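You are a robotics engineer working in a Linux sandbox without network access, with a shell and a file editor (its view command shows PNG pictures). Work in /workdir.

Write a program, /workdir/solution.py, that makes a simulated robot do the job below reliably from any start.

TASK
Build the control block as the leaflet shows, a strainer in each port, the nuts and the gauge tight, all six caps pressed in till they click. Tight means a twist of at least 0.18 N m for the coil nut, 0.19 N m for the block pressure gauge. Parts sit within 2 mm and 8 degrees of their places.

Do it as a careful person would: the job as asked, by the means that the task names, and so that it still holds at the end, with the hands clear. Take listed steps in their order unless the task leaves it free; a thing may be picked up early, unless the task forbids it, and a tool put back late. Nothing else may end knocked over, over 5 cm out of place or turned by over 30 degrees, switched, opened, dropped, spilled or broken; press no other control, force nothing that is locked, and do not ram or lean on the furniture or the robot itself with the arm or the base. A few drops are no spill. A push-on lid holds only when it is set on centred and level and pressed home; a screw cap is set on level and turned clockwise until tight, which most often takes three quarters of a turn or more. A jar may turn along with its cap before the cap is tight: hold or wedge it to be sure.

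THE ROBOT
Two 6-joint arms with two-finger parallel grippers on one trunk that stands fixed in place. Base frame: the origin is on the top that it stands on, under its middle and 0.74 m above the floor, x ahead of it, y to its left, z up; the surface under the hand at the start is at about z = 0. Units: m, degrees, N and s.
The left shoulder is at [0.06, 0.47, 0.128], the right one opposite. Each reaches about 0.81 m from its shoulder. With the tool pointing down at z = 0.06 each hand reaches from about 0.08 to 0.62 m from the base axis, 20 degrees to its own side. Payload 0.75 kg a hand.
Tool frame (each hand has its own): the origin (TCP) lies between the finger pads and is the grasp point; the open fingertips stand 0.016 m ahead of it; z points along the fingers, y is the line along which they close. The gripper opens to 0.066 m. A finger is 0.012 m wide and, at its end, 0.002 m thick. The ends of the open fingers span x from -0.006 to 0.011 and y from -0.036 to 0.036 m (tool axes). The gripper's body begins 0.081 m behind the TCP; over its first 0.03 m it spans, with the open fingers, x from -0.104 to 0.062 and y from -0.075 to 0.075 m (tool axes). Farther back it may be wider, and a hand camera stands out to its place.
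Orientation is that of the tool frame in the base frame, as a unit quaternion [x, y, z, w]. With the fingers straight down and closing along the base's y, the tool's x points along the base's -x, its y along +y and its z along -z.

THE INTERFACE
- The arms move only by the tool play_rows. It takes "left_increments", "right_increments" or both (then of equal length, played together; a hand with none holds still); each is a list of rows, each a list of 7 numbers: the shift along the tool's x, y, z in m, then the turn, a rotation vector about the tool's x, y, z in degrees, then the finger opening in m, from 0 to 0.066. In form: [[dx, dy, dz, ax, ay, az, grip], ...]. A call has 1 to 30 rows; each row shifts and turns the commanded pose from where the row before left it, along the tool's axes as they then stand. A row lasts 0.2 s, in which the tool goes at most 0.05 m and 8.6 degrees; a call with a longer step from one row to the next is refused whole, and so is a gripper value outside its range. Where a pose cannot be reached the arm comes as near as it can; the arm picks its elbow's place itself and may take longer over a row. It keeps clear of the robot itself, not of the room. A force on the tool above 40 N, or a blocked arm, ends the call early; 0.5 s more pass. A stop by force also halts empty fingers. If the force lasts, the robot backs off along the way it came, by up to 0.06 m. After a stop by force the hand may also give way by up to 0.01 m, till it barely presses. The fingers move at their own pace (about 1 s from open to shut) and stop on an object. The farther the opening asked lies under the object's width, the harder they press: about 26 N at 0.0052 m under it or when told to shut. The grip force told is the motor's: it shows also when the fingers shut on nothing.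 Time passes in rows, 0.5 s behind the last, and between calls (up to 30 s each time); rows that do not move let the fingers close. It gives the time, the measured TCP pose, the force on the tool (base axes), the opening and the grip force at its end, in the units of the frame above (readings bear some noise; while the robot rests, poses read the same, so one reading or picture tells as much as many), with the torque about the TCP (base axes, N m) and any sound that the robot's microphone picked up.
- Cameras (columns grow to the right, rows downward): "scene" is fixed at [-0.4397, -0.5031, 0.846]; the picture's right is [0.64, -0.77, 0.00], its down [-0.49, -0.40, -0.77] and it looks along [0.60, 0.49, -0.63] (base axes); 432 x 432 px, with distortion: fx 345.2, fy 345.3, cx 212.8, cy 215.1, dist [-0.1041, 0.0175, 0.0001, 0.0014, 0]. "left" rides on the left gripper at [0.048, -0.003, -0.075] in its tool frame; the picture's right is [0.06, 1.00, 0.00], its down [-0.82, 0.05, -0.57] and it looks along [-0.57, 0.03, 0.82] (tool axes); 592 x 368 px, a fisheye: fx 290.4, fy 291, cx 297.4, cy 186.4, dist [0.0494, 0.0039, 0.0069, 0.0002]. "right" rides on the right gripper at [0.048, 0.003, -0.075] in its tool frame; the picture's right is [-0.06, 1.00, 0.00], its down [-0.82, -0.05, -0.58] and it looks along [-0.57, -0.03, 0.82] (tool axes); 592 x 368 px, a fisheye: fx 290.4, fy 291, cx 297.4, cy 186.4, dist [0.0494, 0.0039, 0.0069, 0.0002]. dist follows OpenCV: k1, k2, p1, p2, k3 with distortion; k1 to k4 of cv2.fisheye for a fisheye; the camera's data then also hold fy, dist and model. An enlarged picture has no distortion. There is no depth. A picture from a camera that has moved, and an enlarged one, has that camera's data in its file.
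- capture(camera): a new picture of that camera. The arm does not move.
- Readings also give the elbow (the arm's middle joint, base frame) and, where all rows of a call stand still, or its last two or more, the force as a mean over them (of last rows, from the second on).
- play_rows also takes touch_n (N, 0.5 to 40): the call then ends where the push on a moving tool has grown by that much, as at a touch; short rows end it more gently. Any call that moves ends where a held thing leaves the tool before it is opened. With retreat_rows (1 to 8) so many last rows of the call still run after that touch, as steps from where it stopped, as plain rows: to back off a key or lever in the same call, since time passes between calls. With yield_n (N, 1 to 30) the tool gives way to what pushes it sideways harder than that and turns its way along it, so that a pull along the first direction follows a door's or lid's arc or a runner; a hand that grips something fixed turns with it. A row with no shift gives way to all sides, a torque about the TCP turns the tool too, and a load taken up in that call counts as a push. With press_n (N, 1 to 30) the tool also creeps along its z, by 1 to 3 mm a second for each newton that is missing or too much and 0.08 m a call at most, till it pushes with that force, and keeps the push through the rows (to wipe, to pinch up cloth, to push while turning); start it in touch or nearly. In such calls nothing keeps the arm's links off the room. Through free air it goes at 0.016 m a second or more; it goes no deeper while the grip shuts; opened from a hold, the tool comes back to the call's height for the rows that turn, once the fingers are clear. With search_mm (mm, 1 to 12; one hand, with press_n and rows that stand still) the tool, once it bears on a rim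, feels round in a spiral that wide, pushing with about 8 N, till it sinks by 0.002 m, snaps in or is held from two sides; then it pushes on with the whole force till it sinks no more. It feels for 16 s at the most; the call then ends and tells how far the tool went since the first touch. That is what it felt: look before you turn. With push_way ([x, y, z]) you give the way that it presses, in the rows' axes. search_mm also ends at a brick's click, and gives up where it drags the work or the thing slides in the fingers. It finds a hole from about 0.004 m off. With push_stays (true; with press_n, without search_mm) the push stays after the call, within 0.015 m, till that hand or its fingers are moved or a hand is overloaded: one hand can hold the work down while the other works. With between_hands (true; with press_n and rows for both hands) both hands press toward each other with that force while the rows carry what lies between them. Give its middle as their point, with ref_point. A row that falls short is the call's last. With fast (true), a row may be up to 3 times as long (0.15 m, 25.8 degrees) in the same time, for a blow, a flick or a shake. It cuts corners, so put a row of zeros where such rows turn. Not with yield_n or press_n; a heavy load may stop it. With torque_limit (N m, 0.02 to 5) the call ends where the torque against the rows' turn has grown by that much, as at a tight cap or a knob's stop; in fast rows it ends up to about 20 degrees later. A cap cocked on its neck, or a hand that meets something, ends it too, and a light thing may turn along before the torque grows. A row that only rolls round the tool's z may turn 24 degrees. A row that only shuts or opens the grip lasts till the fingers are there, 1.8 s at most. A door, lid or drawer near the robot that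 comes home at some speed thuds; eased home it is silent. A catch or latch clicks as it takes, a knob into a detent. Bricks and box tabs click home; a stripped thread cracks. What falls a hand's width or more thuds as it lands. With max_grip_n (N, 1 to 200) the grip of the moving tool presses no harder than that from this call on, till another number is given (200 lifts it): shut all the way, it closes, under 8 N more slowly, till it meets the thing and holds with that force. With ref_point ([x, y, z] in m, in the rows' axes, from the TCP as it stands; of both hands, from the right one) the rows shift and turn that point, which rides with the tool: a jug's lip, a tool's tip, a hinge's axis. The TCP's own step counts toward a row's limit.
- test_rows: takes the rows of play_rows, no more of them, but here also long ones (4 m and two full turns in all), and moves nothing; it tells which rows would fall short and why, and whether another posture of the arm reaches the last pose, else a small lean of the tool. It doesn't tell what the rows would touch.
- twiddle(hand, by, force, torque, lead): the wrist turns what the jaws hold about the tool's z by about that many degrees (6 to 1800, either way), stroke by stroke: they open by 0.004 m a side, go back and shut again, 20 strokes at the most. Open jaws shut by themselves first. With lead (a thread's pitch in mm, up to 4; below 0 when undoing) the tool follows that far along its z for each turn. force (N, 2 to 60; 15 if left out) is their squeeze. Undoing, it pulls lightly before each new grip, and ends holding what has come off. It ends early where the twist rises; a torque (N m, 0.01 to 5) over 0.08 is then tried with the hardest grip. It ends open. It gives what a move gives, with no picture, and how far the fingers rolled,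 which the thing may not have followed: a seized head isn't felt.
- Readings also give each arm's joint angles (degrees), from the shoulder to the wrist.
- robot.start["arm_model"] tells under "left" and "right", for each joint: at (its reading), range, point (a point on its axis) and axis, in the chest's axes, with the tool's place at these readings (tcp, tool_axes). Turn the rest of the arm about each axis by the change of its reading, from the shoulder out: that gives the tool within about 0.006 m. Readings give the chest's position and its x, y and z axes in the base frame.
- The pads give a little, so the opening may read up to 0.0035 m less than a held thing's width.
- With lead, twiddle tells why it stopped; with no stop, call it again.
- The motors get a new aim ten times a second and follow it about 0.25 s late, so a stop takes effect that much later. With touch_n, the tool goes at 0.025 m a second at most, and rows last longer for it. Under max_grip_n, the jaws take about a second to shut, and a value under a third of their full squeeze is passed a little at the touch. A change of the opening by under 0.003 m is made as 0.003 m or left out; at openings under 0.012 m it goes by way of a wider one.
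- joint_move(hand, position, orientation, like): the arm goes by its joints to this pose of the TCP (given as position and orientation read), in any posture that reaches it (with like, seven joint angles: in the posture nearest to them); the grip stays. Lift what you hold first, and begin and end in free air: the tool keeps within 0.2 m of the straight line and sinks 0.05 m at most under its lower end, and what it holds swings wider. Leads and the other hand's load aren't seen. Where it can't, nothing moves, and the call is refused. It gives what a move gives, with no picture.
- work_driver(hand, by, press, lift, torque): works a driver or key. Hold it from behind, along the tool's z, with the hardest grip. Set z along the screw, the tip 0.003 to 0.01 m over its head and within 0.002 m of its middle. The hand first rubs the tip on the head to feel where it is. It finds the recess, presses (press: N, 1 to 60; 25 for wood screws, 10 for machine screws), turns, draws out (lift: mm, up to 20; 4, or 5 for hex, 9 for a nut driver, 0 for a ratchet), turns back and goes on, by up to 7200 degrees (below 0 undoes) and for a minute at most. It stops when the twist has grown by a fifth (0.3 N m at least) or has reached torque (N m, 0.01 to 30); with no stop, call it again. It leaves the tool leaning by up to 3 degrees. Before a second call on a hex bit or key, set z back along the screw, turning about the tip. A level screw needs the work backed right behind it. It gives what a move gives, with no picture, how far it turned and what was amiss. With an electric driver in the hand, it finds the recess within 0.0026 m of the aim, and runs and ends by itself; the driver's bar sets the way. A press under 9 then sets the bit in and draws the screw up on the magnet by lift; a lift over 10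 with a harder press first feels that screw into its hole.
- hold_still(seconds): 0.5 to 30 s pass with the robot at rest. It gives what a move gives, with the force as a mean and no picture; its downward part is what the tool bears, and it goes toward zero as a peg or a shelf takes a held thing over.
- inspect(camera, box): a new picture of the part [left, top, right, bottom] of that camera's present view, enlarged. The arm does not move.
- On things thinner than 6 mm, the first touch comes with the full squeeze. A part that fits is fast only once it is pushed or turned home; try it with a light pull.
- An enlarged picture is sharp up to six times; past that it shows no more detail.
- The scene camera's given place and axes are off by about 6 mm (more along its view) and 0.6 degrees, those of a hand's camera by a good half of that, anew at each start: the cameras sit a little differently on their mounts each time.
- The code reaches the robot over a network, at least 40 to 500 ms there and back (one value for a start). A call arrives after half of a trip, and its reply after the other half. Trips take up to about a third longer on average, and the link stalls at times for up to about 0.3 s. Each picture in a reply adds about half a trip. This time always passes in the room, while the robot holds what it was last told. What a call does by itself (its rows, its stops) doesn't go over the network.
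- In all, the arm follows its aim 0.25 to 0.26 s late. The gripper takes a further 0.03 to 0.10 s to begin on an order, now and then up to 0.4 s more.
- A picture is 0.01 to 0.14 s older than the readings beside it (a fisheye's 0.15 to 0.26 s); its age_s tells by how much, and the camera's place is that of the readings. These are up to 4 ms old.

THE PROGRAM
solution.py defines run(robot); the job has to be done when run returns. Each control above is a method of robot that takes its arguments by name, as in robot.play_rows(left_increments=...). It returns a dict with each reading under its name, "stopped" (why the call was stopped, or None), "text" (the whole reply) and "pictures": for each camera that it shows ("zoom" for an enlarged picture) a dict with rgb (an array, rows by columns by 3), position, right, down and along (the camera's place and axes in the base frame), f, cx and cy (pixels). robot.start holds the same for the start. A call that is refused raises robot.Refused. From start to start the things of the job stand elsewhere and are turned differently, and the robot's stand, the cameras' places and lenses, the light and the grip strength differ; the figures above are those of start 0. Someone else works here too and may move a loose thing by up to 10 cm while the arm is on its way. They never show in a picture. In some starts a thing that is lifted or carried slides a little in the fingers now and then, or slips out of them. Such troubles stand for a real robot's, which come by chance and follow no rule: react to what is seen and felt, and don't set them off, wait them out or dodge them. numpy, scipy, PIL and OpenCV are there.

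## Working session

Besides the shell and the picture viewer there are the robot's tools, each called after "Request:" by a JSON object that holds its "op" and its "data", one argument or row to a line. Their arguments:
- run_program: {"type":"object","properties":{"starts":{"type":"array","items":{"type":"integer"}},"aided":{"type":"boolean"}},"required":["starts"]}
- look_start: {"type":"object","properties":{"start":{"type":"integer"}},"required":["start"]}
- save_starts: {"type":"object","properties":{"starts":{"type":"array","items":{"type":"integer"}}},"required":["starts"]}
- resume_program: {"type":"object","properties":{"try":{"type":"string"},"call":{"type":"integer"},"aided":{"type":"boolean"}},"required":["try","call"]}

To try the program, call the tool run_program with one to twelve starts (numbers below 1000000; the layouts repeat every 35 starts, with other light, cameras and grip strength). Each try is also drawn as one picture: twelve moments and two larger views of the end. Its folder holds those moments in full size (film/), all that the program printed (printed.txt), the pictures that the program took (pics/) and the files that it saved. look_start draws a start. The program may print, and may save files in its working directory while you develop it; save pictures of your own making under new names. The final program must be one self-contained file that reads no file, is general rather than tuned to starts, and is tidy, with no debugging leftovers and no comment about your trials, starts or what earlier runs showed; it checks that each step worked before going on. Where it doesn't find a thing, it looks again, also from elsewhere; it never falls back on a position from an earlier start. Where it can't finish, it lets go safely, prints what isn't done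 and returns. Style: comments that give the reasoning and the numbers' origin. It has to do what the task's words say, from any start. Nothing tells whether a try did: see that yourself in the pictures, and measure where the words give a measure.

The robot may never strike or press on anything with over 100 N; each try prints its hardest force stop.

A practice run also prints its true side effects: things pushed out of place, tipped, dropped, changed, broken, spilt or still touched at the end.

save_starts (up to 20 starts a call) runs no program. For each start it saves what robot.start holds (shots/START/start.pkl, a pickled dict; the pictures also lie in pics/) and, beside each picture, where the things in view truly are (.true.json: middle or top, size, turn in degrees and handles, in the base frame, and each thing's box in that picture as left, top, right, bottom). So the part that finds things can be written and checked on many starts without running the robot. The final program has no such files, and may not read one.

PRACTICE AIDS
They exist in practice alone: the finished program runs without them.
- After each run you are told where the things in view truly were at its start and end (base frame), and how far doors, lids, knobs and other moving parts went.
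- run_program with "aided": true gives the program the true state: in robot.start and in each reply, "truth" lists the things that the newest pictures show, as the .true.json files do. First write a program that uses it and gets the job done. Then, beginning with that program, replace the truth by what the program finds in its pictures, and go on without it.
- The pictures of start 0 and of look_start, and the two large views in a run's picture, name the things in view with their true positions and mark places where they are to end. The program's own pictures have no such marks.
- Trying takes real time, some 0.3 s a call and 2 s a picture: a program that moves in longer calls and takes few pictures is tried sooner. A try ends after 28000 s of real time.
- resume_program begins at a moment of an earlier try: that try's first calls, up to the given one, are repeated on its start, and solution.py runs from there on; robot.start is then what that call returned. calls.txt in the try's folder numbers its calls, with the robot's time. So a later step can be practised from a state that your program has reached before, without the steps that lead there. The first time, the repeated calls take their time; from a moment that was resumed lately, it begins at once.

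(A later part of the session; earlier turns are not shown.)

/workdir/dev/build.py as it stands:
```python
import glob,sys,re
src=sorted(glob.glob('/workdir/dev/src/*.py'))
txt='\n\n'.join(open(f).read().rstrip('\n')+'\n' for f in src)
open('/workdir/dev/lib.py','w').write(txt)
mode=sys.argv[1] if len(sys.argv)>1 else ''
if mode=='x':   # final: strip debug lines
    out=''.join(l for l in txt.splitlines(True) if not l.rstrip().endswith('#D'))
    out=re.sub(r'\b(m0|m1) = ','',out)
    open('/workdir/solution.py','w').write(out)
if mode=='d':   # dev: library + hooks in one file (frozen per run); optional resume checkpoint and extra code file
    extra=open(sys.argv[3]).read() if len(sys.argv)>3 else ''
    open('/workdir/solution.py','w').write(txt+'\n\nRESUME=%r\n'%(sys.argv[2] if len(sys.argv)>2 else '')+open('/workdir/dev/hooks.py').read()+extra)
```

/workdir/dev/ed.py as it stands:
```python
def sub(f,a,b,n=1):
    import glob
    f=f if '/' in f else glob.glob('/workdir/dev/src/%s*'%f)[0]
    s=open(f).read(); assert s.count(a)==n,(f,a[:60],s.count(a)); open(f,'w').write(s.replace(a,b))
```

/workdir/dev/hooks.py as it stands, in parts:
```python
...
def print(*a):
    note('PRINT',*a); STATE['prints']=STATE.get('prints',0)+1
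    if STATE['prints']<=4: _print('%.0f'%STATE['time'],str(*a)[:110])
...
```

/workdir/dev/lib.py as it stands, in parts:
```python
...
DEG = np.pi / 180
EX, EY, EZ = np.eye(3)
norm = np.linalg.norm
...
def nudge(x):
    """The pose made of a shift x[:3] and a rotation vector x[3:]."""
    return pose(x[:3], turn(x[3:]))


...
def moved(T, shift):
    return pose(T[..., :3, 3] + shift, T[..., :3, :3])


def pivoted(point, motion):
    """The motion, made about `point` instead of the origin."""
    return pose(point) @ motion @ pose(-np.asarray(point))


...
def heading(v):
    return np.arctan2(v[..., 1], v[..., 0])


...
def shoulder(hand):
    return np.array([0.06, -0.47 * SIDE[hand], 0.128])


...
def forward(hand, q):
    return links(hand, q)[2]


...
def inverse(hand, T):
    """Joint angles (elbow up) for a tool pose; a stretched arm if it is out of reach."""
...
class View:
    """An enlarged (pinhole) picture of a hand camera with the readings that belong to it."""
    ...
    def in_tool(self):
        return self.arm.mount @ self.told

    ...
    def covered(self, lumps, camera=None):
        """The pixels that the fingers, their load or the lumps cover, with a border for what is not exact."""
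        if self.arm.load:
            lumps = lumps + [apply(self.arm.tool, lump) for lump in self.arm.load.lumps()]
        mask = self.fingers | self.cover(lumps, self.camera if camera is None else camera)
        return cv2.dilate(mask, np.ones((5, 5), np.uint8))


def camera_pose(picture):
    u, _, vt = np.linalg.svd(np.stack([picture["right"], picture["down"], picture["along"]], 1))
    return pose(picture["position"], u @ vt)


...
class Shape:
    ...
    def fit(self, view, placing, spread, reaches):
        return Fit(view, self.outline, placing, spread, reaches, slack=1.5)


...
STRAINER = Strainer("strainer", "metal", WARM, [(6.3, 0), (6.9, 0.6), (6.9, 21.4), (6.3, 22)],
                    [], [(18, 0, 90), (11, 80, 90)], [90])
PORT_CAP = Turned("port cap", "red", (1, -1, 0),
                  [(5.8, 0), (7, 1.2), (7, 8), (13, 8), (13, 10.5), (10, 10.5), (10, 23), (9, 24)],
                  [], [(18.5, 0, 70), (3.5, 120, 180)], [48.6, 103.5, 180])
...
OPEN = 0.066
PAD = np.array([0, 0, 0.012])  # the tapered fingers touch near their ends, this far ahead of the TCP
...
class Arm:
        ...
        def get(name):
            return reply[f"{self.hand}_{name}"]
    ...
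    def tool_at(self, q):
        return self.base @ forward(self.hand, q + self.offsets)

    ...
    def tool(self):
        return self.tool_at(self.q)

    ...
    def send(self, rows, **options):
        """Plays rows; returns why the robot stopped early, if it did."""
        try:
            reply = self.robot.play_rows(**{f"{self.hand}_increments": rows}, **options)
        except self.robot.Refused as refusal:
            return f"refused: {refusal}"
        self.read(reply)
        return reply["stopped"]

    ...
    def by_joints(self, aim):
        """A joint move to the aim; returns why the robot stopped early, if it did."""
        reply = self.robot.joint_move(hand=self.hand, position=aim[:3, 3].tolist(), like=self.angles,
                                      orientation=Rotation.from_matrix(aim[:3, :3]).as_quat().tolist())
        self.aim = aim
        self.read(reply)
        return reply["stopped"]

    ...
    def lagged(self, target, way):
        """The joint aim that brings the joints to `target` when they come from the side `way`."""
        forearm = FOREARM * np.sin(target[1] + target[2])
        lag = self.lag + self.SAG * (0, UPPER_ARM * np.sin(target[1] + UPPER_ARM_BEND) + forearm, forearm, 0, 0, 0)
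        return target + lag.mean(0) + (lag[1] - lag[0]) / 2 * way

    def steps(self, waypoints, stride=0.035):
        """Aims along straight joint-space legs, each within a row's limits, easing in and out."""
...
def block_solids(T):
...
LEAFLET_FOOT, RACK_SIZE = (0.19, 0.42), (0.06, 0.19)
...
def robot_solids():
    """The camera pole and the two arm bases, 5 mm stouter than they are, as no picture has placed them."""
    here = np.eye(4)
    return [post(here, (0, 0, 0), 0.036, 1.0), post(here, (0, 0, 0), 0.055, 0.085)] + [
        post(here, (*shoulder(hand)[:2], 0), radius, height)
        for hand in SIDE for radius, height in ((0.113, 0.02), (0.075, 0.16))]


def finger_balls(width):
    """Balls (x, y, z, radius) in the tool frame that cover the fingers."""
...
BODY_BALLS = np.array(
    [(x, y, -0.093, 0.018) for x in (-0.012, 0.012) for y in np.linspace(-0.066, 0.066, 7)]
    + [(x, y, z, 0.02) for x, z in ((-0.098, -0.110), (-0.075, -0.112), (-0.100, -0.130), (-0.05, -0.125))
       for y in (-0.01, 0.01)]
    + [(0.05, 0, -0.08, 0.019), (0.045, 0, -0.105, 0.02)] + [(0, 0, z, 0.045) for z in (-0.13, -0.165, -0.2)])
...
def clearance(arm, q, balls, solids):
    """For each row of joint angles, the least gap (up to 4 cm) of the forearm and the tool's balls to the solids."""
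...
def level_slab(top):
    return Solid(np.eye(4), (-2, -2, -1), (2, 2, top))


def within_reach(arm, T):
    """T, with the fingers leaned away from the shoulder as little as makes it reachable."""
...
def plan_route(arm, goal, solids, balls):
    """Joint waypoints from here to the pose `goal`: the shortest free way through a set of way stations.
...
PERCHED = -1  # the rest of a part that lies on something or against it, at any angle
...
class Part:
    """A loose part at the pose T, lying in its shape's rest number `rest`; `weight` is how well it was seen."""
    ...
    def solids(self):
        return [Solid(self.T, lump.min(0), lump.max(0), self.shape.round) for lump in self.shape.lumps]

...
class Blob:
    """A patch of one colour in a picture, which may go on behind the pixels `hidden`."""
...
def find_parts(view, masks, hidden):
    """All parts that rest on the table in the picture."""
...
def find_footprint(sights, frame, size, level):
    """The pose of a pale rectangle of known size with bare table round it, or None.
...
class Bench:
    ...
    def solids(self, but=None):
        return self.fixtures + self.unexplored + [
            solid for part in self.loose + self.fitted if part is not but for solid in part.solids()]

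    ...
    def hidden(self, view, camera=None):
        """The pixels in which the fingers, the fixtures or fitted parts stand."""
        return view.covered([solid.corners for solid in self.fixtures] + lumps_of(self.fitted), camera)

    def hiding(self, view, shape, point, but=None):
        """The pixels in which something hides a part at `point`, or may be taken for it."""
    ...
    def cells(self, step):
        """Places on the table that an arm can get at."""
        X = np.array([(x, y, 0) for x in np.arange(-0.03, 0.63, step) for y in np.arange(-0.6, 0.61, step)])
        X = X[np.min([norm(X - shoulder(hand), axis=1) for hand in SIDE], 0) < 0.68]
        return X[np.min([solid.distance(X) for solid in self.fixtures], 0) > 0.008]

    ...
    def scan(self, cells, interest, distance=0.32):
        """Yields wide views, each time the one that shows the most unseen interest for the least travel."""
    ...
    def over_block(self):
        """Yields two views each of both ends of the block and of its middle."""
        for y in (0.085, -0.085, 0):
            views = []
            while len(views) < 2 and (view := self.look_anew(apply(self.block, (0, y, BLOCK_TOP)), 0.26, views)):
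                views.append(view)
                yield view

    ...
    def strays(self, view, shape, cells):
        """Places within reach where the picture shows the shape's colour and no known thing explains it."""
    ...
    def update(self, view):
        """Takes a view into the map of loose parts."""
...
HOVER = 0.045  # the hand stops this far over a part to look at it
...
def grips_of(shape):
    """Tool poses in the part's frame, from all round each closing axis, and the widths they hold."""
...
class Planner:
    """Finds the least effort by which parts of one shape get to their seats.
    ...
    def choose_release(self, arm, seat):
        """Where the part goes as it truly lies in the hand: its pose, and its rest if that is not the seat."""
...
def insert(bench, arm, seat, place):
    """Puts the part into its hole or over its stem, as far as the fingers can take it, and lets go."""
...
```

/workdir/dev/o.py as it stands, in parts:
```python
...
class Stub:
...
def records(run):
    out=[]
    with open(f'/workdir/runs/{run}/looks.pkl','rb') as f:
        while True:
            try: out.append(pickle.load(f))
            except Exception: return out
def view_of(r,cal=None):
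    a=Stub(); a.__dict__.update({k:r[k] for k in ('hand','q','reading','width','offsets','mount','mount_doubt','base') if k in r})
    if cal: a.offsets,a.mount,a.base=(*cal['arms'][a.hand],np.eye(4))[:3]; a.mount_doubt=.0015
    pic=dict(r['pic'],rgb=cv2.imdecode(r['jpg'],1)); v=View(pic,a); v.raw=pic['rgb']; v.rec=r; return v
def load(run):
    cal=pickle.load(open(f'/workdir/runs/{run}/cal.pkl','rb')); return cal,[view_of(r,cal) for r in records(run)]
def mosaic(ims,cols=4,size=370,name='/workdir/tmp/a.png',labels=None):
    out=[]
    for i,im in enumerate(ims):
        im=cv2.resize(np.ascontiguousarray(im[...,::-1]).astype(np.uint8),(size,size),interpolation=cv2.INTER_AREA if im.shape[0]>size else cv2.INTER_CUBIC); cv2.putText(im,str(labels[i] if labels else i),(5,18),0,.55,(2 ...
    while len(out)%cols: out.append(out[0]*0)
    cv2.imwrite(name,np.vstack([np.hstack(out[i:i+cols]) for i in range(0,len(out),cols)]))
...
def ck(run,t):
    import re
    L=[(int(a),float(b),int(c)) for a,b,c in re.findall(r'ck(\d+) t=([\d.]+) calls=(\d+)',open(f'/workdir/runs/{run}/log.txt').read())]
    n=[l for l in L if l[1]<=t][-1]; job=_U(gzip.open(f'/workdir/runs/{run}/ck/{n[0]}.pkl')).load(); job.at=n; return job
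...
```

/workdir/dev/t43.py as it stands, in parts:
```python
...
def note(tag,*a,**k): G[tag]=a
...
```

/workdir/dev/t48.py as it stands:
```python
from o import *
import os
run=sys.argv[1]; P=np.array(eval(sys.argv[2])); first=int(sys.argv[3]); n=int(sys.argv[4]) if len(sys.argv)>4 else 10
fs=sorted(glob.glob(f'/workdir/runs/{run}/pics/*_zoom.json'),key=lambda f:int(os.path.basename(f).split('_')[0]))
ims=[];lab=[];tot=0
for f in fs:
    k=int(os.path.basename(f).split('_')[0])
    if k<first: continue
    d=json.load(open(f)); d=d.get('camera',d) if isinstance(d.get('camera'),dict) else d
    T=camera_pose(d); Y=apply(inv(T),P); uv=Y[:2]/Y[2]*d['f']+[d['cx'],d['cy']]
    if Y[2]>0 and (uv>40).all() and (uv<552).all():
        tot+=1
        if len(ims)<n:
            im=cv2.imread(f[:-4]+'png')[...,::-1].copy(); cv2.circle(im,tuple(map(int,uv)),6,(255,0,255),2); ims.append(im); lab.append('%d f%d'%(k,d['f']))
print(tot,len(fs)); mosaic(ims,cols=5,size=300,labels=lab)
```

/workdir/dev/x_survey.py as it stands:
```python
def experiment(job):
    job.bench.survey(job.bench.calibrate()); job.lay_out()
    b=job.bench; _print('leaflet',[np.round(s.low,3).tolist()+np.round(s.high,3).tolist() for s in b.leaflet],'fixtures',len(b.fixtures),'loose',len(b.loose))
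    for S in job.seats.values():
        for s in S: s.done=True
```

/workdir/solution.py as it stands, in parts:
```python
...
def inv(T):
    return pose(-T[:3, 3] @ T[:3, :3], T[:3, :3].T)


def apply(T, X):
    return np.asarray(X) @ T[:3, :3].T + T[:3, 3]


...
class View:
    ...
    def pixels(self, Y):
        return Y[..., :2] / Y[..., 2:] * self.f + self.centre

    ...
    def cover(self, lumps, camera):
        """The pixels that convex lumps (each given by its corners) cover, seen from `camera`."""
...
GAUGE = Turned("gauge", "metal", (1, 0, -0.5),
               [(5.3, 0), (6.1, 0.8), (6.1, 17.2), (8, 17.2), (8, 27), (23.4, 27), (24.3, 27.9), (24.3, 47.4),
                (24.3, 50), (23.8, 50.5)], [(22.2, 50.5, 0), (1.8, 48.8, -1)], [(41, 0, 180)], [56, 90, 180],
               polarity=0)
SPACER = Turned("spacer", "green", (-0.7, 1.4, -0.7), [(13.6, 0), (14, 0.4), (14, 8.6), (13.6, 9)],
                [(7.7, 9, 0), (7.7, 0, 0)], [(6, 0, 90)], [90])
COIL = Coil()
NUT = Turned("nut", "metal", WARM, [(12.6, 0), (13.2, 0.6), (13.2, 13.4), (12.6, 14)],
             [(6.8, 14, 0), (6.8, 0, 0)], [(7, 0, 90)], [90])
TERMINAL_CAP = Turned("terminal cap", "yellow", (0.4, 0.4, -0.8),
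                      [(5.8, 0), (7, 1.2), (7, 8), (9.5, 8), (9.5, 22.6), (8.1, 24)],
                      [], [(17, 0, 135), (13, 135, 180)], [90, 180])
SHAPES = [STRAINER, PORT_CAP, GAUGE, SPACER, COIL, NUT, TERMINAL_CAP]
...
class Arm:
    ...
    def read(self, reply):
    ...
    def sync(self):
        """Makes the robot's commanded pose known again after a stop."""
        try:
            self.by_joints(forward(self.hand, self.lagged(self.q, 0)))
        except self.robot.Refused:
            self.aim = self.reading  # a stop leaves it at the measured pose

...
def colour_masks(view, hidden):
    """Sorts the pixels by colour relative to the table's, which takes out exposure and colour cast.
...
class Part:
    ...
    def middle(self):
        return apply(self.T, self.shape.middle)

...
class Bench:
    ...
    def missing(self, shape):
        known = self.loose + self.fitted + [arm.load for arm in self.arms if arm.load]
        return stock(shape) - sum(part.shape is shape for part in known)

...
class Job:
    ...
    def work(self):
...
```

```bash
cd /workdir; md5sum solution.py; cat > dev/t49.py <<'E'
from o import *
import o
run=sys.argv[1]
job=ck(run,1e9); b=job.bench; R=records(run)
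A={a.hand:a for a in b.arms}; cal=dict(arms={h:(a.offsets,a.mount,a.base) for h,a in A.items()})
V=[view_of(r,cal) for r in R if r['by'] in('calibrate','scan') and r['time']<260]
print(len(V),[(p.shape.name,np.round(p.middle[:2],2).tolist()) for p in b.loose if p.shape in (COIL,GAUGE,SPACER)],[ (s.name,b.missing(s)) for s in SHAPES if b.missing(s)])
L=b.leaflet[0]; ims=[];lab=[]
P=np.array([.52,-.03,0])
for i,v in enumerate(V):
    Y=apply(inv(v.camera),P); uv=v.pixels(Y)
    if Y[2]>0 and (uv>0).all() and (uv<592).all():
        m=v.cover([L.corners],v.camera); im=v.raw.copy(); cv2.drawContours(im,cv2.findContours(m,0,1)[0],-1,(255,0,255),2)
        ms=colour_masks(v,v.fingers); k=np.zeros_like(im); k[ms['table']>0]=(0,0,255); k[ms['metal']>0]=(255,255,255); k[ms['black']>0]=(255,0,0)
        ims+=[im,k]; lab+=['%d %s'%(i,v.arm.hand),'']
mosaic(ims[:18],cols=6,size=250,labels=lab)
E
cd dev; python3 t49.py 032_start24
```

```text
f7e0dd2e7c9aafff6cff796ed6352110  solution.py
36 [('coil', [0.4, -0.03]), ('spacer', [0.4, 0.35]), ('coil', [0.21, 0.18]), ('spacer', [0.2, -0.03]), ('gauge', [0.45, -0.41])] [('spacer', 1), ('coil', 1), ('nut', 1)]
```

View /workdir/tmp/a.png

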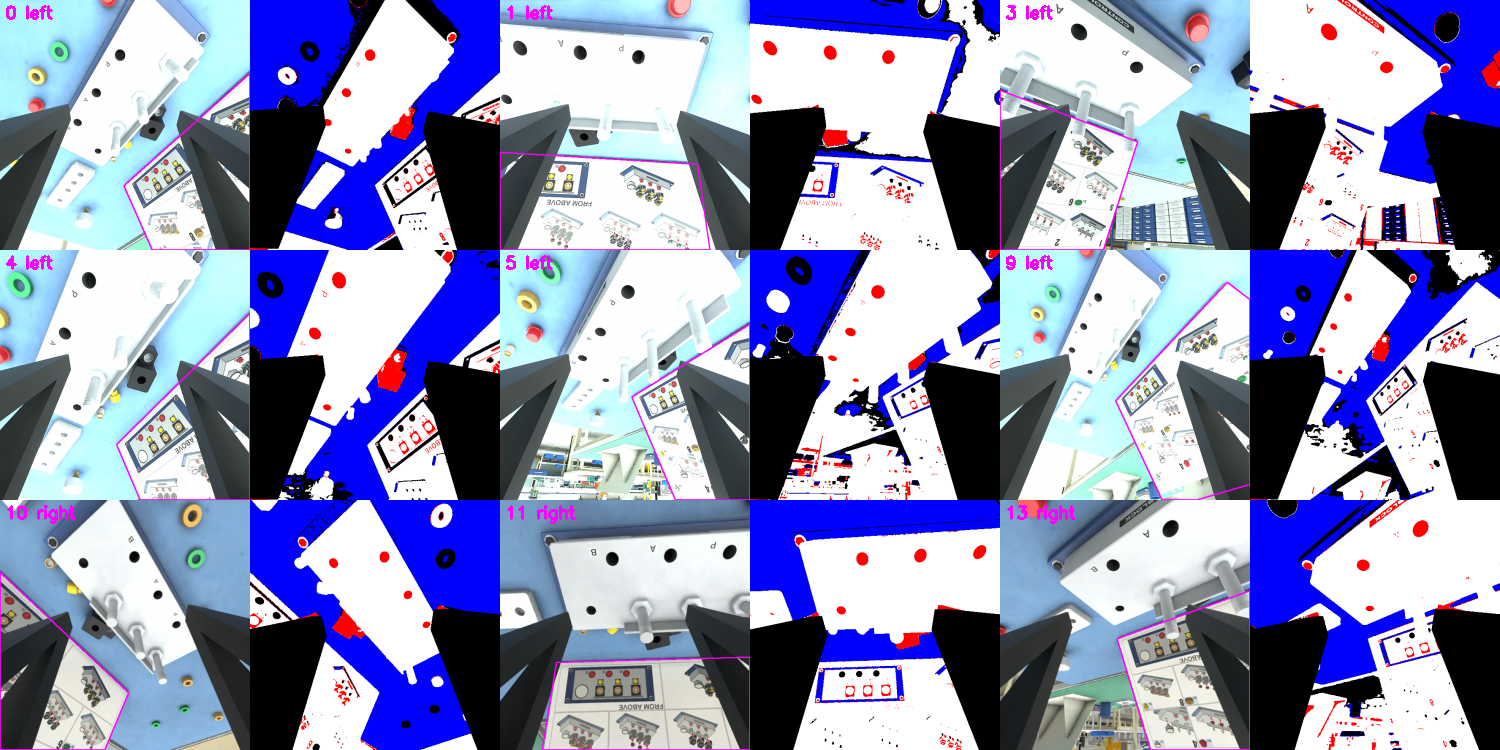

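```bash
cd /workdir; cat >> dev/o.py <<'E'
def final_view(run,k,bench,width=OPEN):
    """View of a picture of a final-build run, with the calibration of a dev run on the same start."""
    f=f'/workdir/runs/{run}/pics/{k:03d}_zoom'; d=json.load(open(f+'.json')); d={a:np.array(x) if isinstance(x,list) else x for a,x in d.items()}
    d['rgb']=cv2.imread(f+'.png')[...,::-1].copy(); best=None
    for arm in bench.arms:
        reading=camera_pose(d)@inv(arm.lens); q=inverse(arm.hand,reading)
        if norm(forward(arm.hand,q)-reading)<1e-3 and (best is None or abs(reading[1,3]-shoulder(arm.hand)[1])<best[0]): best=abs(reading[1,3]-shoulder(arm.hand)[1]),arm,reading,q
    _,arm,reading,q=best; a=Stub(); a.__dict__.update(hand=arm.hand,q=q,reading=reading,width=width,offsets=arm.offsets,mount=arm.mount,base=arm.base,mount_doubt=.0015)
    v=View(d,a); v.raw=d['rgb']; return v
E
cat > dev/t50.py <<'E'
from o import *
import o
lib.note=lambda *a,**k:None
job=ck('032_start24',1e9); b=job.bench; b.loose=[]
_r=Blob.refit
def refit(s,part,up):
    out=_r(s,part,up)
    if part.shape is COIL: print('   rest',part.rest,np.round(part.middle*1e3),'share %.2f score %.2f showing %.2f'%(out[0].share,out[1],out[2]))
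    return out
Blob.refit=refit
ims=[]
for k in (662,664,681,764,782):
    v=final_view('031_start24',k,b); hid=b.hidden(v); ms=colour_masks(v,hid); print(k,v.arm.hand)
    found=find_parts(v,ms,hid); print('  found',[(p.shape.name,p.rest,round(p.weight,2)) for p in found if p.shape is COIL],'strays',np.round(b.strays(v,COIL,b.cells(.02)),3).tolist())
    im=v.raw.copy(); im[hid>0]=im[hid>0]*.6; im[ms['black']>0]=(255,0,0); ims.append(im)
mosaic(ims,cols=5,size=300)
E
cd dev; python3 t50.py | cut -c1-200
```

```text
662 right
  found [] strays []
664 right
  found [] strays []
681 right
  found [] strays []
764 right
  found [] strays [[0.335, 0.064, 0.076], [0.363, -0.03, 0.101]]
782 right
  found [] strays []
```

View /workdir/tmp/a.png

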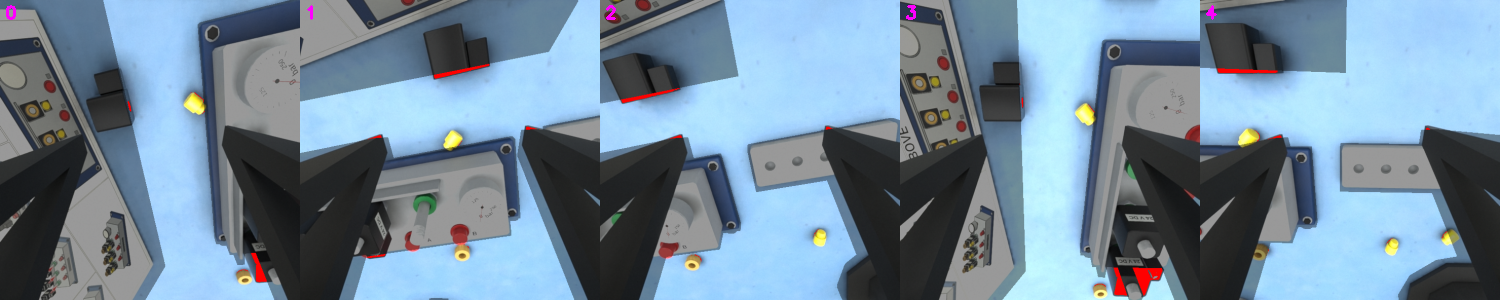

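```bash
cd /workdir; cat > dev/t51.py <<'E'
from o import *
import o, os
job=ck('032_start24',1e9); b=job.bench; L=b.leaflet[0]
ks=sorted(int(os.path.basename(f).split('_')[0]) for f in glob.glob('/workdir/runs/031_start24/pics/*_zoom.json'))
ims=[];lab=[]; P=np.array([.50,-.03,0]); last=-99
for k in ks:
    if k>700: break
    try: v=final_view('031_start24',k,b)
    except Exception: continue
    ok=False
    for y in (-.15,-.03,.1):
        Y=apply(inv(v.camera),[.49,y,0]); uv=v.pixels(Y)
        if Y[2]>0 and (uv>30).all() and (uv<562).all() and not v.fingers[int(uv[1]),int(uv[0])]: ok=True
    if ok and k-last>=25:
        last=k; m=v.cover([L.corners],v.camera); im=v.raw.copy(); cv2.drawContours(im,cv2.findContours(m,0,1)[0],-1,(255,0,255),3); ims.append(im); lab.append(k)
print(lab); mosaic(ims[:14],cols=7,size=210,labels=lab)
E
cd dev; python3 t51.py; python3 - <<'E'
import cv2,numpy as np,glob
fs=sorted(glob.glob('/workdir/runs/031_start24/film/*.png'))[:7]
ims=[cv2.imread(f) for f in fs]; h,w=ims[0].shape[:2]
row=np.hstack([cv2.resize(im[int(h*.1):int(h*.62),int(w*.38):int(w*.9)],(210,210)) for im in ims])
a=cv2.imread('/workdir/tmp/a.png'); cv2.imwrite('/workdir/tmp/a.png',np.vstack([a,row])); print([f.split('/')[-1] for f in fs])
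E
```

```text
[6, 31, 57, 90, 274, 461, 489, 538, 564, 601, 658, 685]
['00_0s.png', '01_84s.png', '02_152s.png', '03_362s.png', '04_687s.png', '05_948s.png', '06_1304s.png']
```

View /workdir/tmp/a.png

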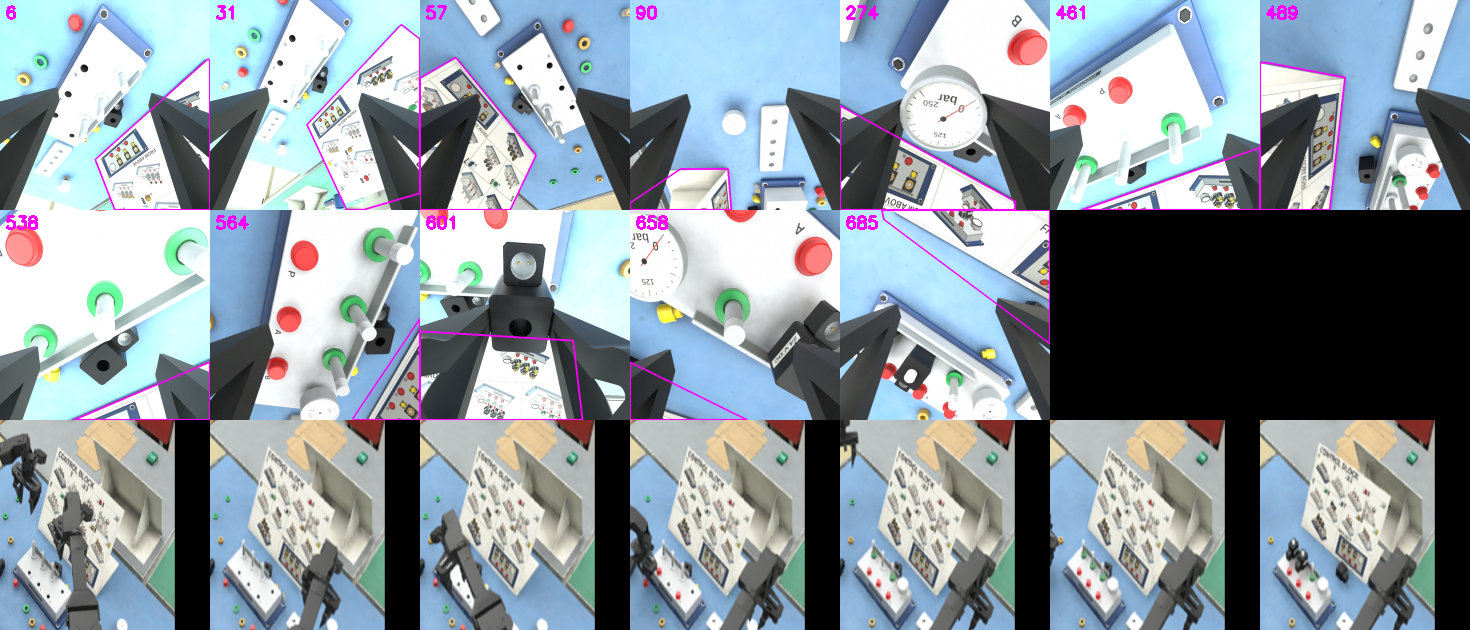

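```bash
cd /workdir; cat > dev/t52.py <<'E'
from o import *
import o, os
job=ck('032_start24',1e9); b=job.bench; L=b.leaflet[0]
ks=sorted(int(os.path.basename(f).split('_')[0]) for f in glob.glob('/workdir/runs/031_start24/pics/*_zoom.json'))
ims=[];lab=[]
for k in ks:
    if not 598<=k<=664: continue
    v=final_view('031_start24',k,b); m=v.cover([L.corners],v.camera); im=v.raw.copy(); cv2.drawContours(im,cv2.findContours(m,0,1)[0],-1,(255,0,255),3); ims.append(im); lab.append('%d %s'%(k,v.arm.hand[0]))
    print(k,v.arm.hand[0],np.round(v.arm.tool[:3,3]*1e3),end='; ')
mosaic(ims[:16],cols=8,size=185,labels=lab)
E
cd dev; python3 t52.py; echo; sed -n 545,600p ../runs/031_start24/calls.txt | sed 's/play_rows/p/;s/joint_move/j/;s/inspect/LOOK/;s/ s / /' | tr '\n' ';'; awk '/inspect/{n++} END{print n}' ../runs/031_start24/calls.txt; ls ../runs/031_start24/pics | sort -n | sed -n '1,8p' | tr '\n' ' '
```

```text
599 l [200. 179.  87.]; 601 l [346.  63. 189.]; 611 l [348.  64. 154.]; 613 l [ 86. 308.  89.]; 621 l [ 86. 308.  88.]; 623 l [343.  -2. 187.]; 639 l [341.  -2. 159.]; 643 r [406. -43.  98.]; 652 r [409. -41.  92.]; 658 r [340. -70. 192.]; 660 r [343. -70. 194.]; 662 r [ 441. -127.  194.]; 664 r [ 444. -122.  197.]; 
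545 943.7 p;546 944.5 j;547 945.5 p;548 947.7 p;549 947.8 LOOK;550 954.1 p;551 954.2 LOOK;552 955.9 p;553 956.7 j;554 957.5 j;555 958.4 j;556 959.2 j;557 960.0 j;558 963.4 p;559 964.3 p;560 966.5 p;561 966.6 LOOK;562 971.2 p;563 971.2 LOOK;564 971.7 test_rows;565 973.3 p;566 974.1 j;567 975.8 p;568 976.6 j;569 977.8 p;570 980.0 p;571 980.1 LOOK;572 984.2 p;573 984.3 LOOK;574 985.4 p;575 986.2 j;576 987.0 j;577 987.9 j;578 988.7 j;579 989.6 j;580 990.4 j;581 991.3 j;582 992.1 j;583 993.0 j;584 993.8 j;585 996.6 p;586 997.6 p;587 999.4 p;588 999.5 LOOK;589 1006.3 p;590 1012.9 p;591 1013.7 p;592 1013.8 LOOK;593 1014.3 test_rows;594 1016.1 p;595 1017.0 j;596 1017.8 j;597 1018.8 p;598 1019.6 j;599 1021.1 p;600 1023.0 p;728
000_left.json 000_left.png 000_right.json 000_right.png 000_scene.json 000_scene.png 006_zoom.json 006_zoom.png 
```

View /workdir/tmp/a.png

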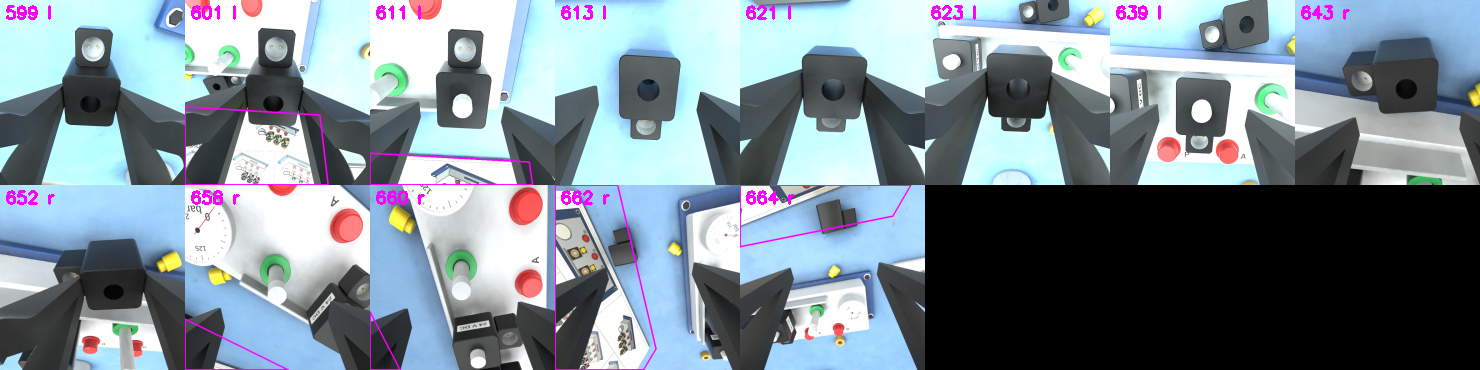

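```bash
cd /workdir; cat > dev/t53.py <<'E'
from o import *
import o
lib.note=lambda *a,**k:None
job=ck('032_start24',1e9); b=job.bench; L=b.leaflet[0]; b.loose=[]
for sh in (PORT_CAP,GAUGE,SPACER,COIL):
    for s in job.seats[sh][:2 if sh is COIL else 3]: b.fitted.append(Part(sh,s.home,PERCHED))
v=final_view('031_start24',652,b,.0346); arm=b.arms[1]; arm.q=v.q; arm.width=.0346; arm.aim=forward('right',arm.q); arm.grip=0
v.hidden=np.zeros_like(v.fingers); best=None
G,W=grips_of(COIL)
for g,w in zip(G,W):
    if abs((arm.tool@inv(g))[2,2]-1)<.03:
        f=COIL.fit(v,lambda d:inv(v.in_tool)@pivoted(PAD,nudge(d))@inv(g),(.002,.001,.002,.015,.06,.02),(24,14,8,4,3))
        if best is None or f.score>best[0].score: best=f,w
print('fit',best[0].share,best[1]); arm.load=Part(COIL,v.in_tool@best[0].T); arm.width=best[1]-.0014
place,rest=Planner(b,COIL).choose_release(arm,job.seats[COIL][2]); print('rest',rest,place[:3,3])
T=within_reach(arm,moved(place,EZ*(job.seats[COIL][2].mouth+.02 if rest is None else HOVER))@inv(arm.load.T))
balls=np.r_[finger_balls(arm.width),BODY_BALLS]; box=list(itertools.product(*np.linspace(COIL.low,COIL.high,3).T)); lb=np.c_[apply(arm.load.T,box),np.zeros(len(box))]
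route=plan_route(arm,T,b.solids()+[level_slab(.04)],np.r_[balls,lb]); path=[arm.q,*route]
aims=arm.steps([arm.lagged(y,np.clip((y-x)/DEG,-1,1)) for x,y in zip(path,path[1:])])
print(len(route),len(aims))
for i,a in enumerate(aims):
    q=inverse('right',a)
    if i%2==0: print(i+1,np.round(apply(arm.tool_at(q)@arm.load.T,COIL.middle)*1e3),'roll %.0f'%(q[5]/DEG),'gap hand %.0f load %.0f'%(clearance(arm,q[None],balls,[L])[0]*1e3,clearance(arm,q[None],lb,[L])[0]*1e3))
E
cd dev; python3 t53.py; sed -n 600,606p ../runs/031_start24/calls.txt | tr '\n' ';'
```

```text
fit 0.7304347826086957 0.04
rest None [ 0.34 -0.07  0.07]
2 44
1 [405. -31.  66.] roll -144 gap hand 40 load 40
3 [407. -35.  83.] roll -132 gap hand 40 load 40
5 [410. -41. 103.] roll -118 gap hand 40 load 40
7 [412. -49. 124.] roll -105 gap hand 40 load 40
9 [413. -58. 144.] roll -91 gap hand 40 load 40
11 [412. -68. 163.] roll -78 gap hand 40 load 40
13 [410. -78. 183.] roll -64 gap hand 40 load 40
15 [407. -90. 201.] roll -50 gap hand 40 load 40
17 [ 403. -102.  220.] roll -37 gap hand 40 load 40
19 [ 398. -114.  237.] roll -23 gap hand 40 load 40
21 [ 391. -126.  255.] roll -10 gap hand 40 load 40
23 [ 385. -133.  265.] roll 4 gap hand 40 load 40
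25 [ 379. -128.  255.] roll 19 gap hand 40 load 40
27 [ 373. -122.  246.] roll 34 gap hand 40 load 40
29 [ 367. -116.  237.] roll 48 gap hand 40 load 40
31 [ 361. -108.  228.] roll 63 gap hand 40 load 40
33 [ 355. -101.  219.] roll 78 gap hand 40 load 40
35 [349. -93. 210.] roll 93 gap hand 40 load 40
37 [343. -85. 200.] roll 107 gap hand 40 load 40
39 [338. -76. 190.] roll 122 gap hand 40 load 40
41 [334. -68. 180.] roll 137 gap hand 40 load 40
43 [331. -64. 175.] roll 144 gap hand 40 load 40
600 1023.0 s play_rows;601 1023.0 s inspect;602 1026.7 s play_rows;603 1027.5 s joint_move;604 1028.3 s play_rows;605 1029.3 s play_rows;606 1032.9 s play_rows;
```

```bash
cd /workdir; python3 - <<'E'
import sys; sys.path.insert(0,'dev')
from ed import sub
sub('60','''        self.fixtures, self.leaflet, self.loose, self.fitted = robot_solids(), [], [], []
''','''        self.fixtures, self.stands, self.loose, self.fitted = robot_solids(), {}, [], []
''')
sub('60','''        views = views + list(itertools.islice(self.scan(cells, unseen * 1.0), 16))
        for size, level, solids in ((LEAFLET_FOOT, 0, leaflet_solids), (RACK_SIZE, 0.01, rack_solids)):
            sights = ((view, colour_masks(view, self.hidden(view))) for view in views)
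            T = find_footprint(sights, self.block, size, level)
            if T is not None:
                self.fixtures += solids(T)
                if size == LEAFLET_FOOT:
                    self.leaflet, self.unexplored = solids(T), []
        for view in views:
            self.update(view)
''','''        self.map_anew(views + list(itertools.islice(self.scan(cells, unseen * 1.0), 16)))

    def map_anew(self, views):
        """Places the leaflet and the rack by views of the whole table, and then the parts round them."""
        self.fixtures = robot_solids() + block_solids(self.block)
        for name, size, level, solids in (("leaflet", LEAFLET_FOOT, 0, leaflet_solids),
                                          ("rack", RACK_SIZE, 0.01, rack_solids)):
            sights = ((view, colour_masks(view, self.hidden(view))) for view in views)
            T = find_footprint(sights, self.block, size, level)
            # Nothing is moved by more than 10 cm, so a farther match is some other pale thing.
            if T is not None and all(norm(solids(T)[0].middle - old.middle) < 0.12 for old in self.stands.get(name, [])):
                self.stands[name] = solids(T)
            self.fixtures += self.stands.get(name, [])
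            note('stand', name, T is not None and T[:3, 3], T is not None and '%.0f' % (heading(T[:, 0]) / DEG))  #D
        if "leaflet" in self.stands:
            self.unexplored = []
        for view in views:
            self.update(view)
''')
sub('60','''        cells, studied = self.cells(0.02), []
''','''        cells, views, studied = self.cells(0.02), [], []
''')
sub('60','''self.over_block(), table):
            self.update(view)
''','''self.over_block(), table):
            views.append(view)
            self.update(view)
''')
sub('60','''        self.unexplored.pop()
''','''        self.unexplored.pop()
        if self.missing(shape) > 0:  # the leaflet and the rack stand loose; the part may lie where one of them was
            self.map_anew(views)
''')
sub('60','''        hidden = self.hiding(view, shape, EZ) | view.covered([solid.corners for solid in self.leaflet + robot_solids()])
''','''        motley = self.stands.get("leaflet", []) + robot_solids()  # these show the parts' colours themselves
        hidden = self.hiding(view, shape, EZ) | view.covered([solid.corners for solid in motley])
''')
E
grep -n "\.leaflet" dev/src/*.py; python3 dev/build.py; cat > dev/t54.py <<'E'
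from o import *
import o, os
lib.note=lambda *a,**k:print(' ',a[1],np.round(a[2]*1e3),a[3],end='') if a[0]=='stand' else None
ks=sorted(int(os.path.basename(f).split('_')[0]) for f in glob.glob('/workdir/runs/031_start24/pics/*_zoom.json'))
ks=[k for k in ks if k>=662]
for first in range(0,len(ks)-40,85):
    job=ck('032_start24',1e9); b=job.bench; b.loose=[]; b.stands={'leaflet':b.leaflet}; old=b.leaflet[0].middle
    for sh in (STRAINER,PORT_CAP,GAUGE,SPACER,COIL):
        for s in job.seats[sh][:2 if sh is COIL else 3]: b.fitted.append(Part(sh,s.home,PERCHED))
    V=[final_view('031_start24',k,b) for k in ks[first:first+38]]
    t=time.time(); print(first,end=''); b.map_anew(V)
    print('  moved',np.round((b.stands['leaflet'][0].middle-old)*1e3),[(p.rest,np.round(p.middle*1e3).tolist()) for p in b.loose if p.shape is COIL],'%.0fs'%(time.time()-t))
E
cd dev; python3 t54.py
```

```text
0  leaflet [627. -23.   1.] 6  rack [ 358. -332.    1.] -0  moved [45. 14.  0.] [(4, [499.0, -137.0, 18.0])] 9s
85  leaflet [627. -23.   1.] 6  rack [ 358. -332.    1.] -0  moved [45. 14.  0.] [(4, [499.0, -137.0, 18.0])] 10s
170  leaflet [627. -23.   1.] 6  rack [ 358. -332.    1.] -0  moved [45. 14.  0.] [(4, [499.0, -138.0, 18.0])] 9s
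255  leaflet [627. -23.   1.] 6  rack [ 358. -332.    1.] -0  moved [45. 14.  0.] [(4, [499.0, -137.0, 18.0])] 9s
340  leaflet [627. -23.   1.] 6  rack [ 358. -332.    1.] -0  moved [45. 14.  0.] [(4, [499.0, -137.0, 18.0])] 9s
425  leaflet [627. -26.   1.] 6  rack [ 358. -332.    1.] -0  moved [45. 12.  0.] [(4, [499.0, -137.0, 18.0])] 10s
510  leaflet [627. -23.   1.] 6  rack [ 358. -332.    1.] -0  moved [45. 14.  0.] [(4, [500.0, -136.0, 18.0])] 9s
```

```bash
cd /workdir; cat > dev/x_24.py <<'E'
def experiment(job):
    b=job.bench; b.stands={'leaflet':b.leaflet,'rack':b.fixtures[-1:]}
    for arm in b.arms: arm.read(arm.robot.start); arm.grip=.05; arm.aim=arm.reading
    b.out={b.arms[1]}
    for arm in b.arms: arm.sync()
    b.loose=[p for p in b.loose if p.shape in (NUT,TERMINAL_CAP)]
    for sh,S in job.seats.items():
        for n,s in enumerate(S):
            s.done=sh not in (NUT,TERMINAL_CAP) and (sh,n)!=(COIL,2)
            if s.done: s.part=Part(sh,s.home.copy(),PERCHED); b.fitted.append(s.part)
    job.lost_at=b.arms[1].tool[:3,3]
    job.work()
E
python3 dev/build.py d /workdir/runs/032_start24/ck/0.pkl dev/x_24.py; python3 dev/lint.py solution.py; ls runs/032_start24/ck
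```

```text
0.pkl
```

Request:
{"op": "resume_program", "data": {
  "try": "031_start24",
  "call": 605,
  "aided": true
}}

```text
start 24: the program ran to its end; ended at 2283 s after 728 calls; force stops 0; side effects: none; picture: runs/033_start24/film.png
truly, at the start (base frame, m): coil spacer middle [0.204, -0.028, 0.005], turned 114.0 degrees; valve coil middle [0.404, -0.029, 0.022], turned -166.0 degrees; port strainer middle [0.398, -0.162, 0.011], turned 95.0 degrees; coil spacer middle [0.397, 0.355, 0.005], turned -163.0 degrees; valve coil middle [0.212, 0.182, 0.022], turned 101.0 degrees; port strainer middle [0.088, -0.094, 0.011], turned 161.0 degrees; coil spacer middle [0.51, 0.375, 0.005], turned -44.0 degrees; valve coil middle [0.083, 0.301, 0.022], turned -6.0 degrees; port strainer middle [0.171, -0.218, 0.011], turned 104.0 degrees; coil nut middle [0.188, -0.086, 0.007], turned -87.0 degrees; terminal cap middle [0.21, -0.321, 0.01], turned -14.0 degrees; block port cap middle [0.231, 0.078, 0.012], turned -150.0 degrees; coil nut middle [0.338, 0.24, 0.007], turned 47.0 degrees; terminal cap middle [0.398, -0.109, 0.01], turned 133.0 degrees; block port cap middle [0.206, -0.14, 0.012], turned -167.0 degrees; coil nut middle [0.326, 0.456, 0.007], turned -178.0 degrees
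truly, at the end (base frame, m): coil spacer middle [0.345, -0.066, 0.07], turned -156.0 degrees; valve coil middle [0.333, -0.065, 0.096], turned -90.0 degrees; port strainer middle [0.284, 0.032, 0.036], turned -54.0 degrees; coil spacer middle [0.345, 0.0, 0.069], turned -63.0 degrees; valve coil middle [0.334, 0.065, 0.096], turned -90.0 degrees; valve coil middle [0.333, 0.0, 0.096], turned -91.0 degrees; port strainer middle [0.284, -0.097, 0.036], turned -41.0 degrees; coil nut middle [0.345, -0.065, 0.125], turned 9.0 degrees; terminal cap middle [0.314, 0.065, 0.106], turned -53.0 degrees; block port cap middle [0.284, -0.033, 0.061], turned -120.0 degrees; coil nut middle [0.345, 0.0, 0.125], turned 149.0 degrees; terminal cap middle [0.313, 0.0, 0.107], turned 179.0 degrees; block port cap middle [0.284, 0.032, 0.061], turned 8.0 degrees; coil nut middle [0.345, 0.065, 0.125], turned -102.0 degrees; terminal cap middle [0.313, -0.065, 0.106], turned -26.0 degrees; block port cap middle [0.284, -0.098, 0.061], turned -43.0 degrees
1266 coil: stopped in row 13 (right hand): the held thing left the tool; the commanded pose is now the measured one
done [3, 3, 1, 3, 3, 3, 3] setbacks 1 sim 2283 real 1268 cpu 63
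```

```bash
cd /workdir; python3 dev/build.py x; grep -E "PRINT|PICK|TO |stand|CRASH|!!" runs/033_start24/log.txt | grep -v heard | cut -c1-140 | head -40
```

```text
1225 stand leaflet [627.2 -23.0 0.7] 6
1225 stand rack [358.1 -331.7 0.7] -0
1225 PICK coil 2 right [499.8 -136.7 18.0] rest4 lean40 w44 e20
1259 TO rest1 [170.0 -202.0] lean50
1266 PRINT coil: stopped in row 13 (right hand): the held thing left the tool; the commanded pose is now the measured one
1272 PICK coil 2 right [285.1 -322.8 18.0] rest4 lean40 w44 e24
1292 TO rest1 [170.0 -202.0] lean51
1308 PICK coil 2 left [170.2 -181.0 31.5] rest1 lean45 w36 e10
1336 TO rest0 [81.9 -128.1] lean45
1357 PICK coil 2 right [90.2 -120.5 22.0] rest0 lean10 w40 e0
1379 TO seat [344.6 -66.4] lean10
1501 PICK nut 2 right [186.8 -86.8 7.0] rest0 lean0 w26 e1
1520 TO seat [344.6 -66.4] lean0
1666 PICK nut 0 left [326.9 455.1 7.0] rest0 lean0 w26 e1
1686 TO seat [345.3 63.6] lean0
1825 PICK nut 1 left [338.5 238.2 7.0] rest0 lean10 w26 e1
1838 TO seat [345.0 -1.4] lean11
2005 PICK terminal cap 2 right [229.2 -416.3 9.5] rest1 lean45 w19 e12
2024 TO rest0 [190.0 0.0] lean45
2048 PICK terminal cap 2 right [190.5 0.3 12.0] rest0 lean20 w19 e3
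2074 TO seat [312.9 -66.2] lean20
2120 PICK terminal cap 1 right [207.9 -322.0 9.5] rest1 lean41 w19 e14
2137 TO rest0 [190.0 -80.0] lean50
2152 PICK terminal cap 0 left [189.8 -79.2 12.0] rest0 lean20 w19 e3
2173 TO seat [313.5 64.4] lean20
2198 PICK terminal cap 1 right [397.5 -111.1 9.5] rest1 lean51 w19 e18
2224 TO rest0 [190.0 0.0] lean41
2243 PICK terminal cap 1 right [189.9 -0.4 12.0] rest0 lean20 w19 e3
2256 TO seat [312.8 -1.3] lean21
```

```bash
cd /workdir; grep -c "snap" runs/033_start24/log.txt; grep -E "seat#" runs/033_start24/log.txt | tail -6 | cut -c1-100; python3 dev/build.py d ""; python3 - <<'E'
# sync = joint_move right after a play_rows and followed by no settle pattern is hard to spot; list long gaps instead
L=[l.split() for l in open('/workdir/runs/031_start20/calls.txt')]
s=''.join({'play_rows':'p','joint_move':'j','inspect':'L','test_rows':'t'}[l[3]] for l in L)
import re
print([(m.start()+1,L[m.start()][1],s[max(0,m.start()-3):m.end()+4]) for m in re.finditer('Lpjp|Lppjp',s)])
E
```

```text
5
2003 seat#98 96/0.70 [-0.4 0.3 1.3 -0.0 -0.0 -0.0]
2005 seat#99 168/0.80 [-0.7 -0.6 -1.5 -0.0 -0.0 -0.9]
2099 seat#107 88/0.86 [-0.3 -0.1 0.8 -0.0 0.0 -0.0]
2120 seat#108 92/0.91 [0.6 0.3 -1.4 -0.0 -0.0 0.0]
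2198 seat#116 85/0.83 [0.4 -0.6 -1.0 0.0 0.0 0.0]
2276 seat#124 85/0.89 [0.6 0.1 0.1 -0.0 -0.0 -0.0]
[(270, '498.9', 'pppLppjpjppp'), (502, '916.1', 'pppLppjpjppp'), (597, '1097.0', 'pppLppjpjjjp'), (693, '1272.4', 'pppLppjpjppp')]
```

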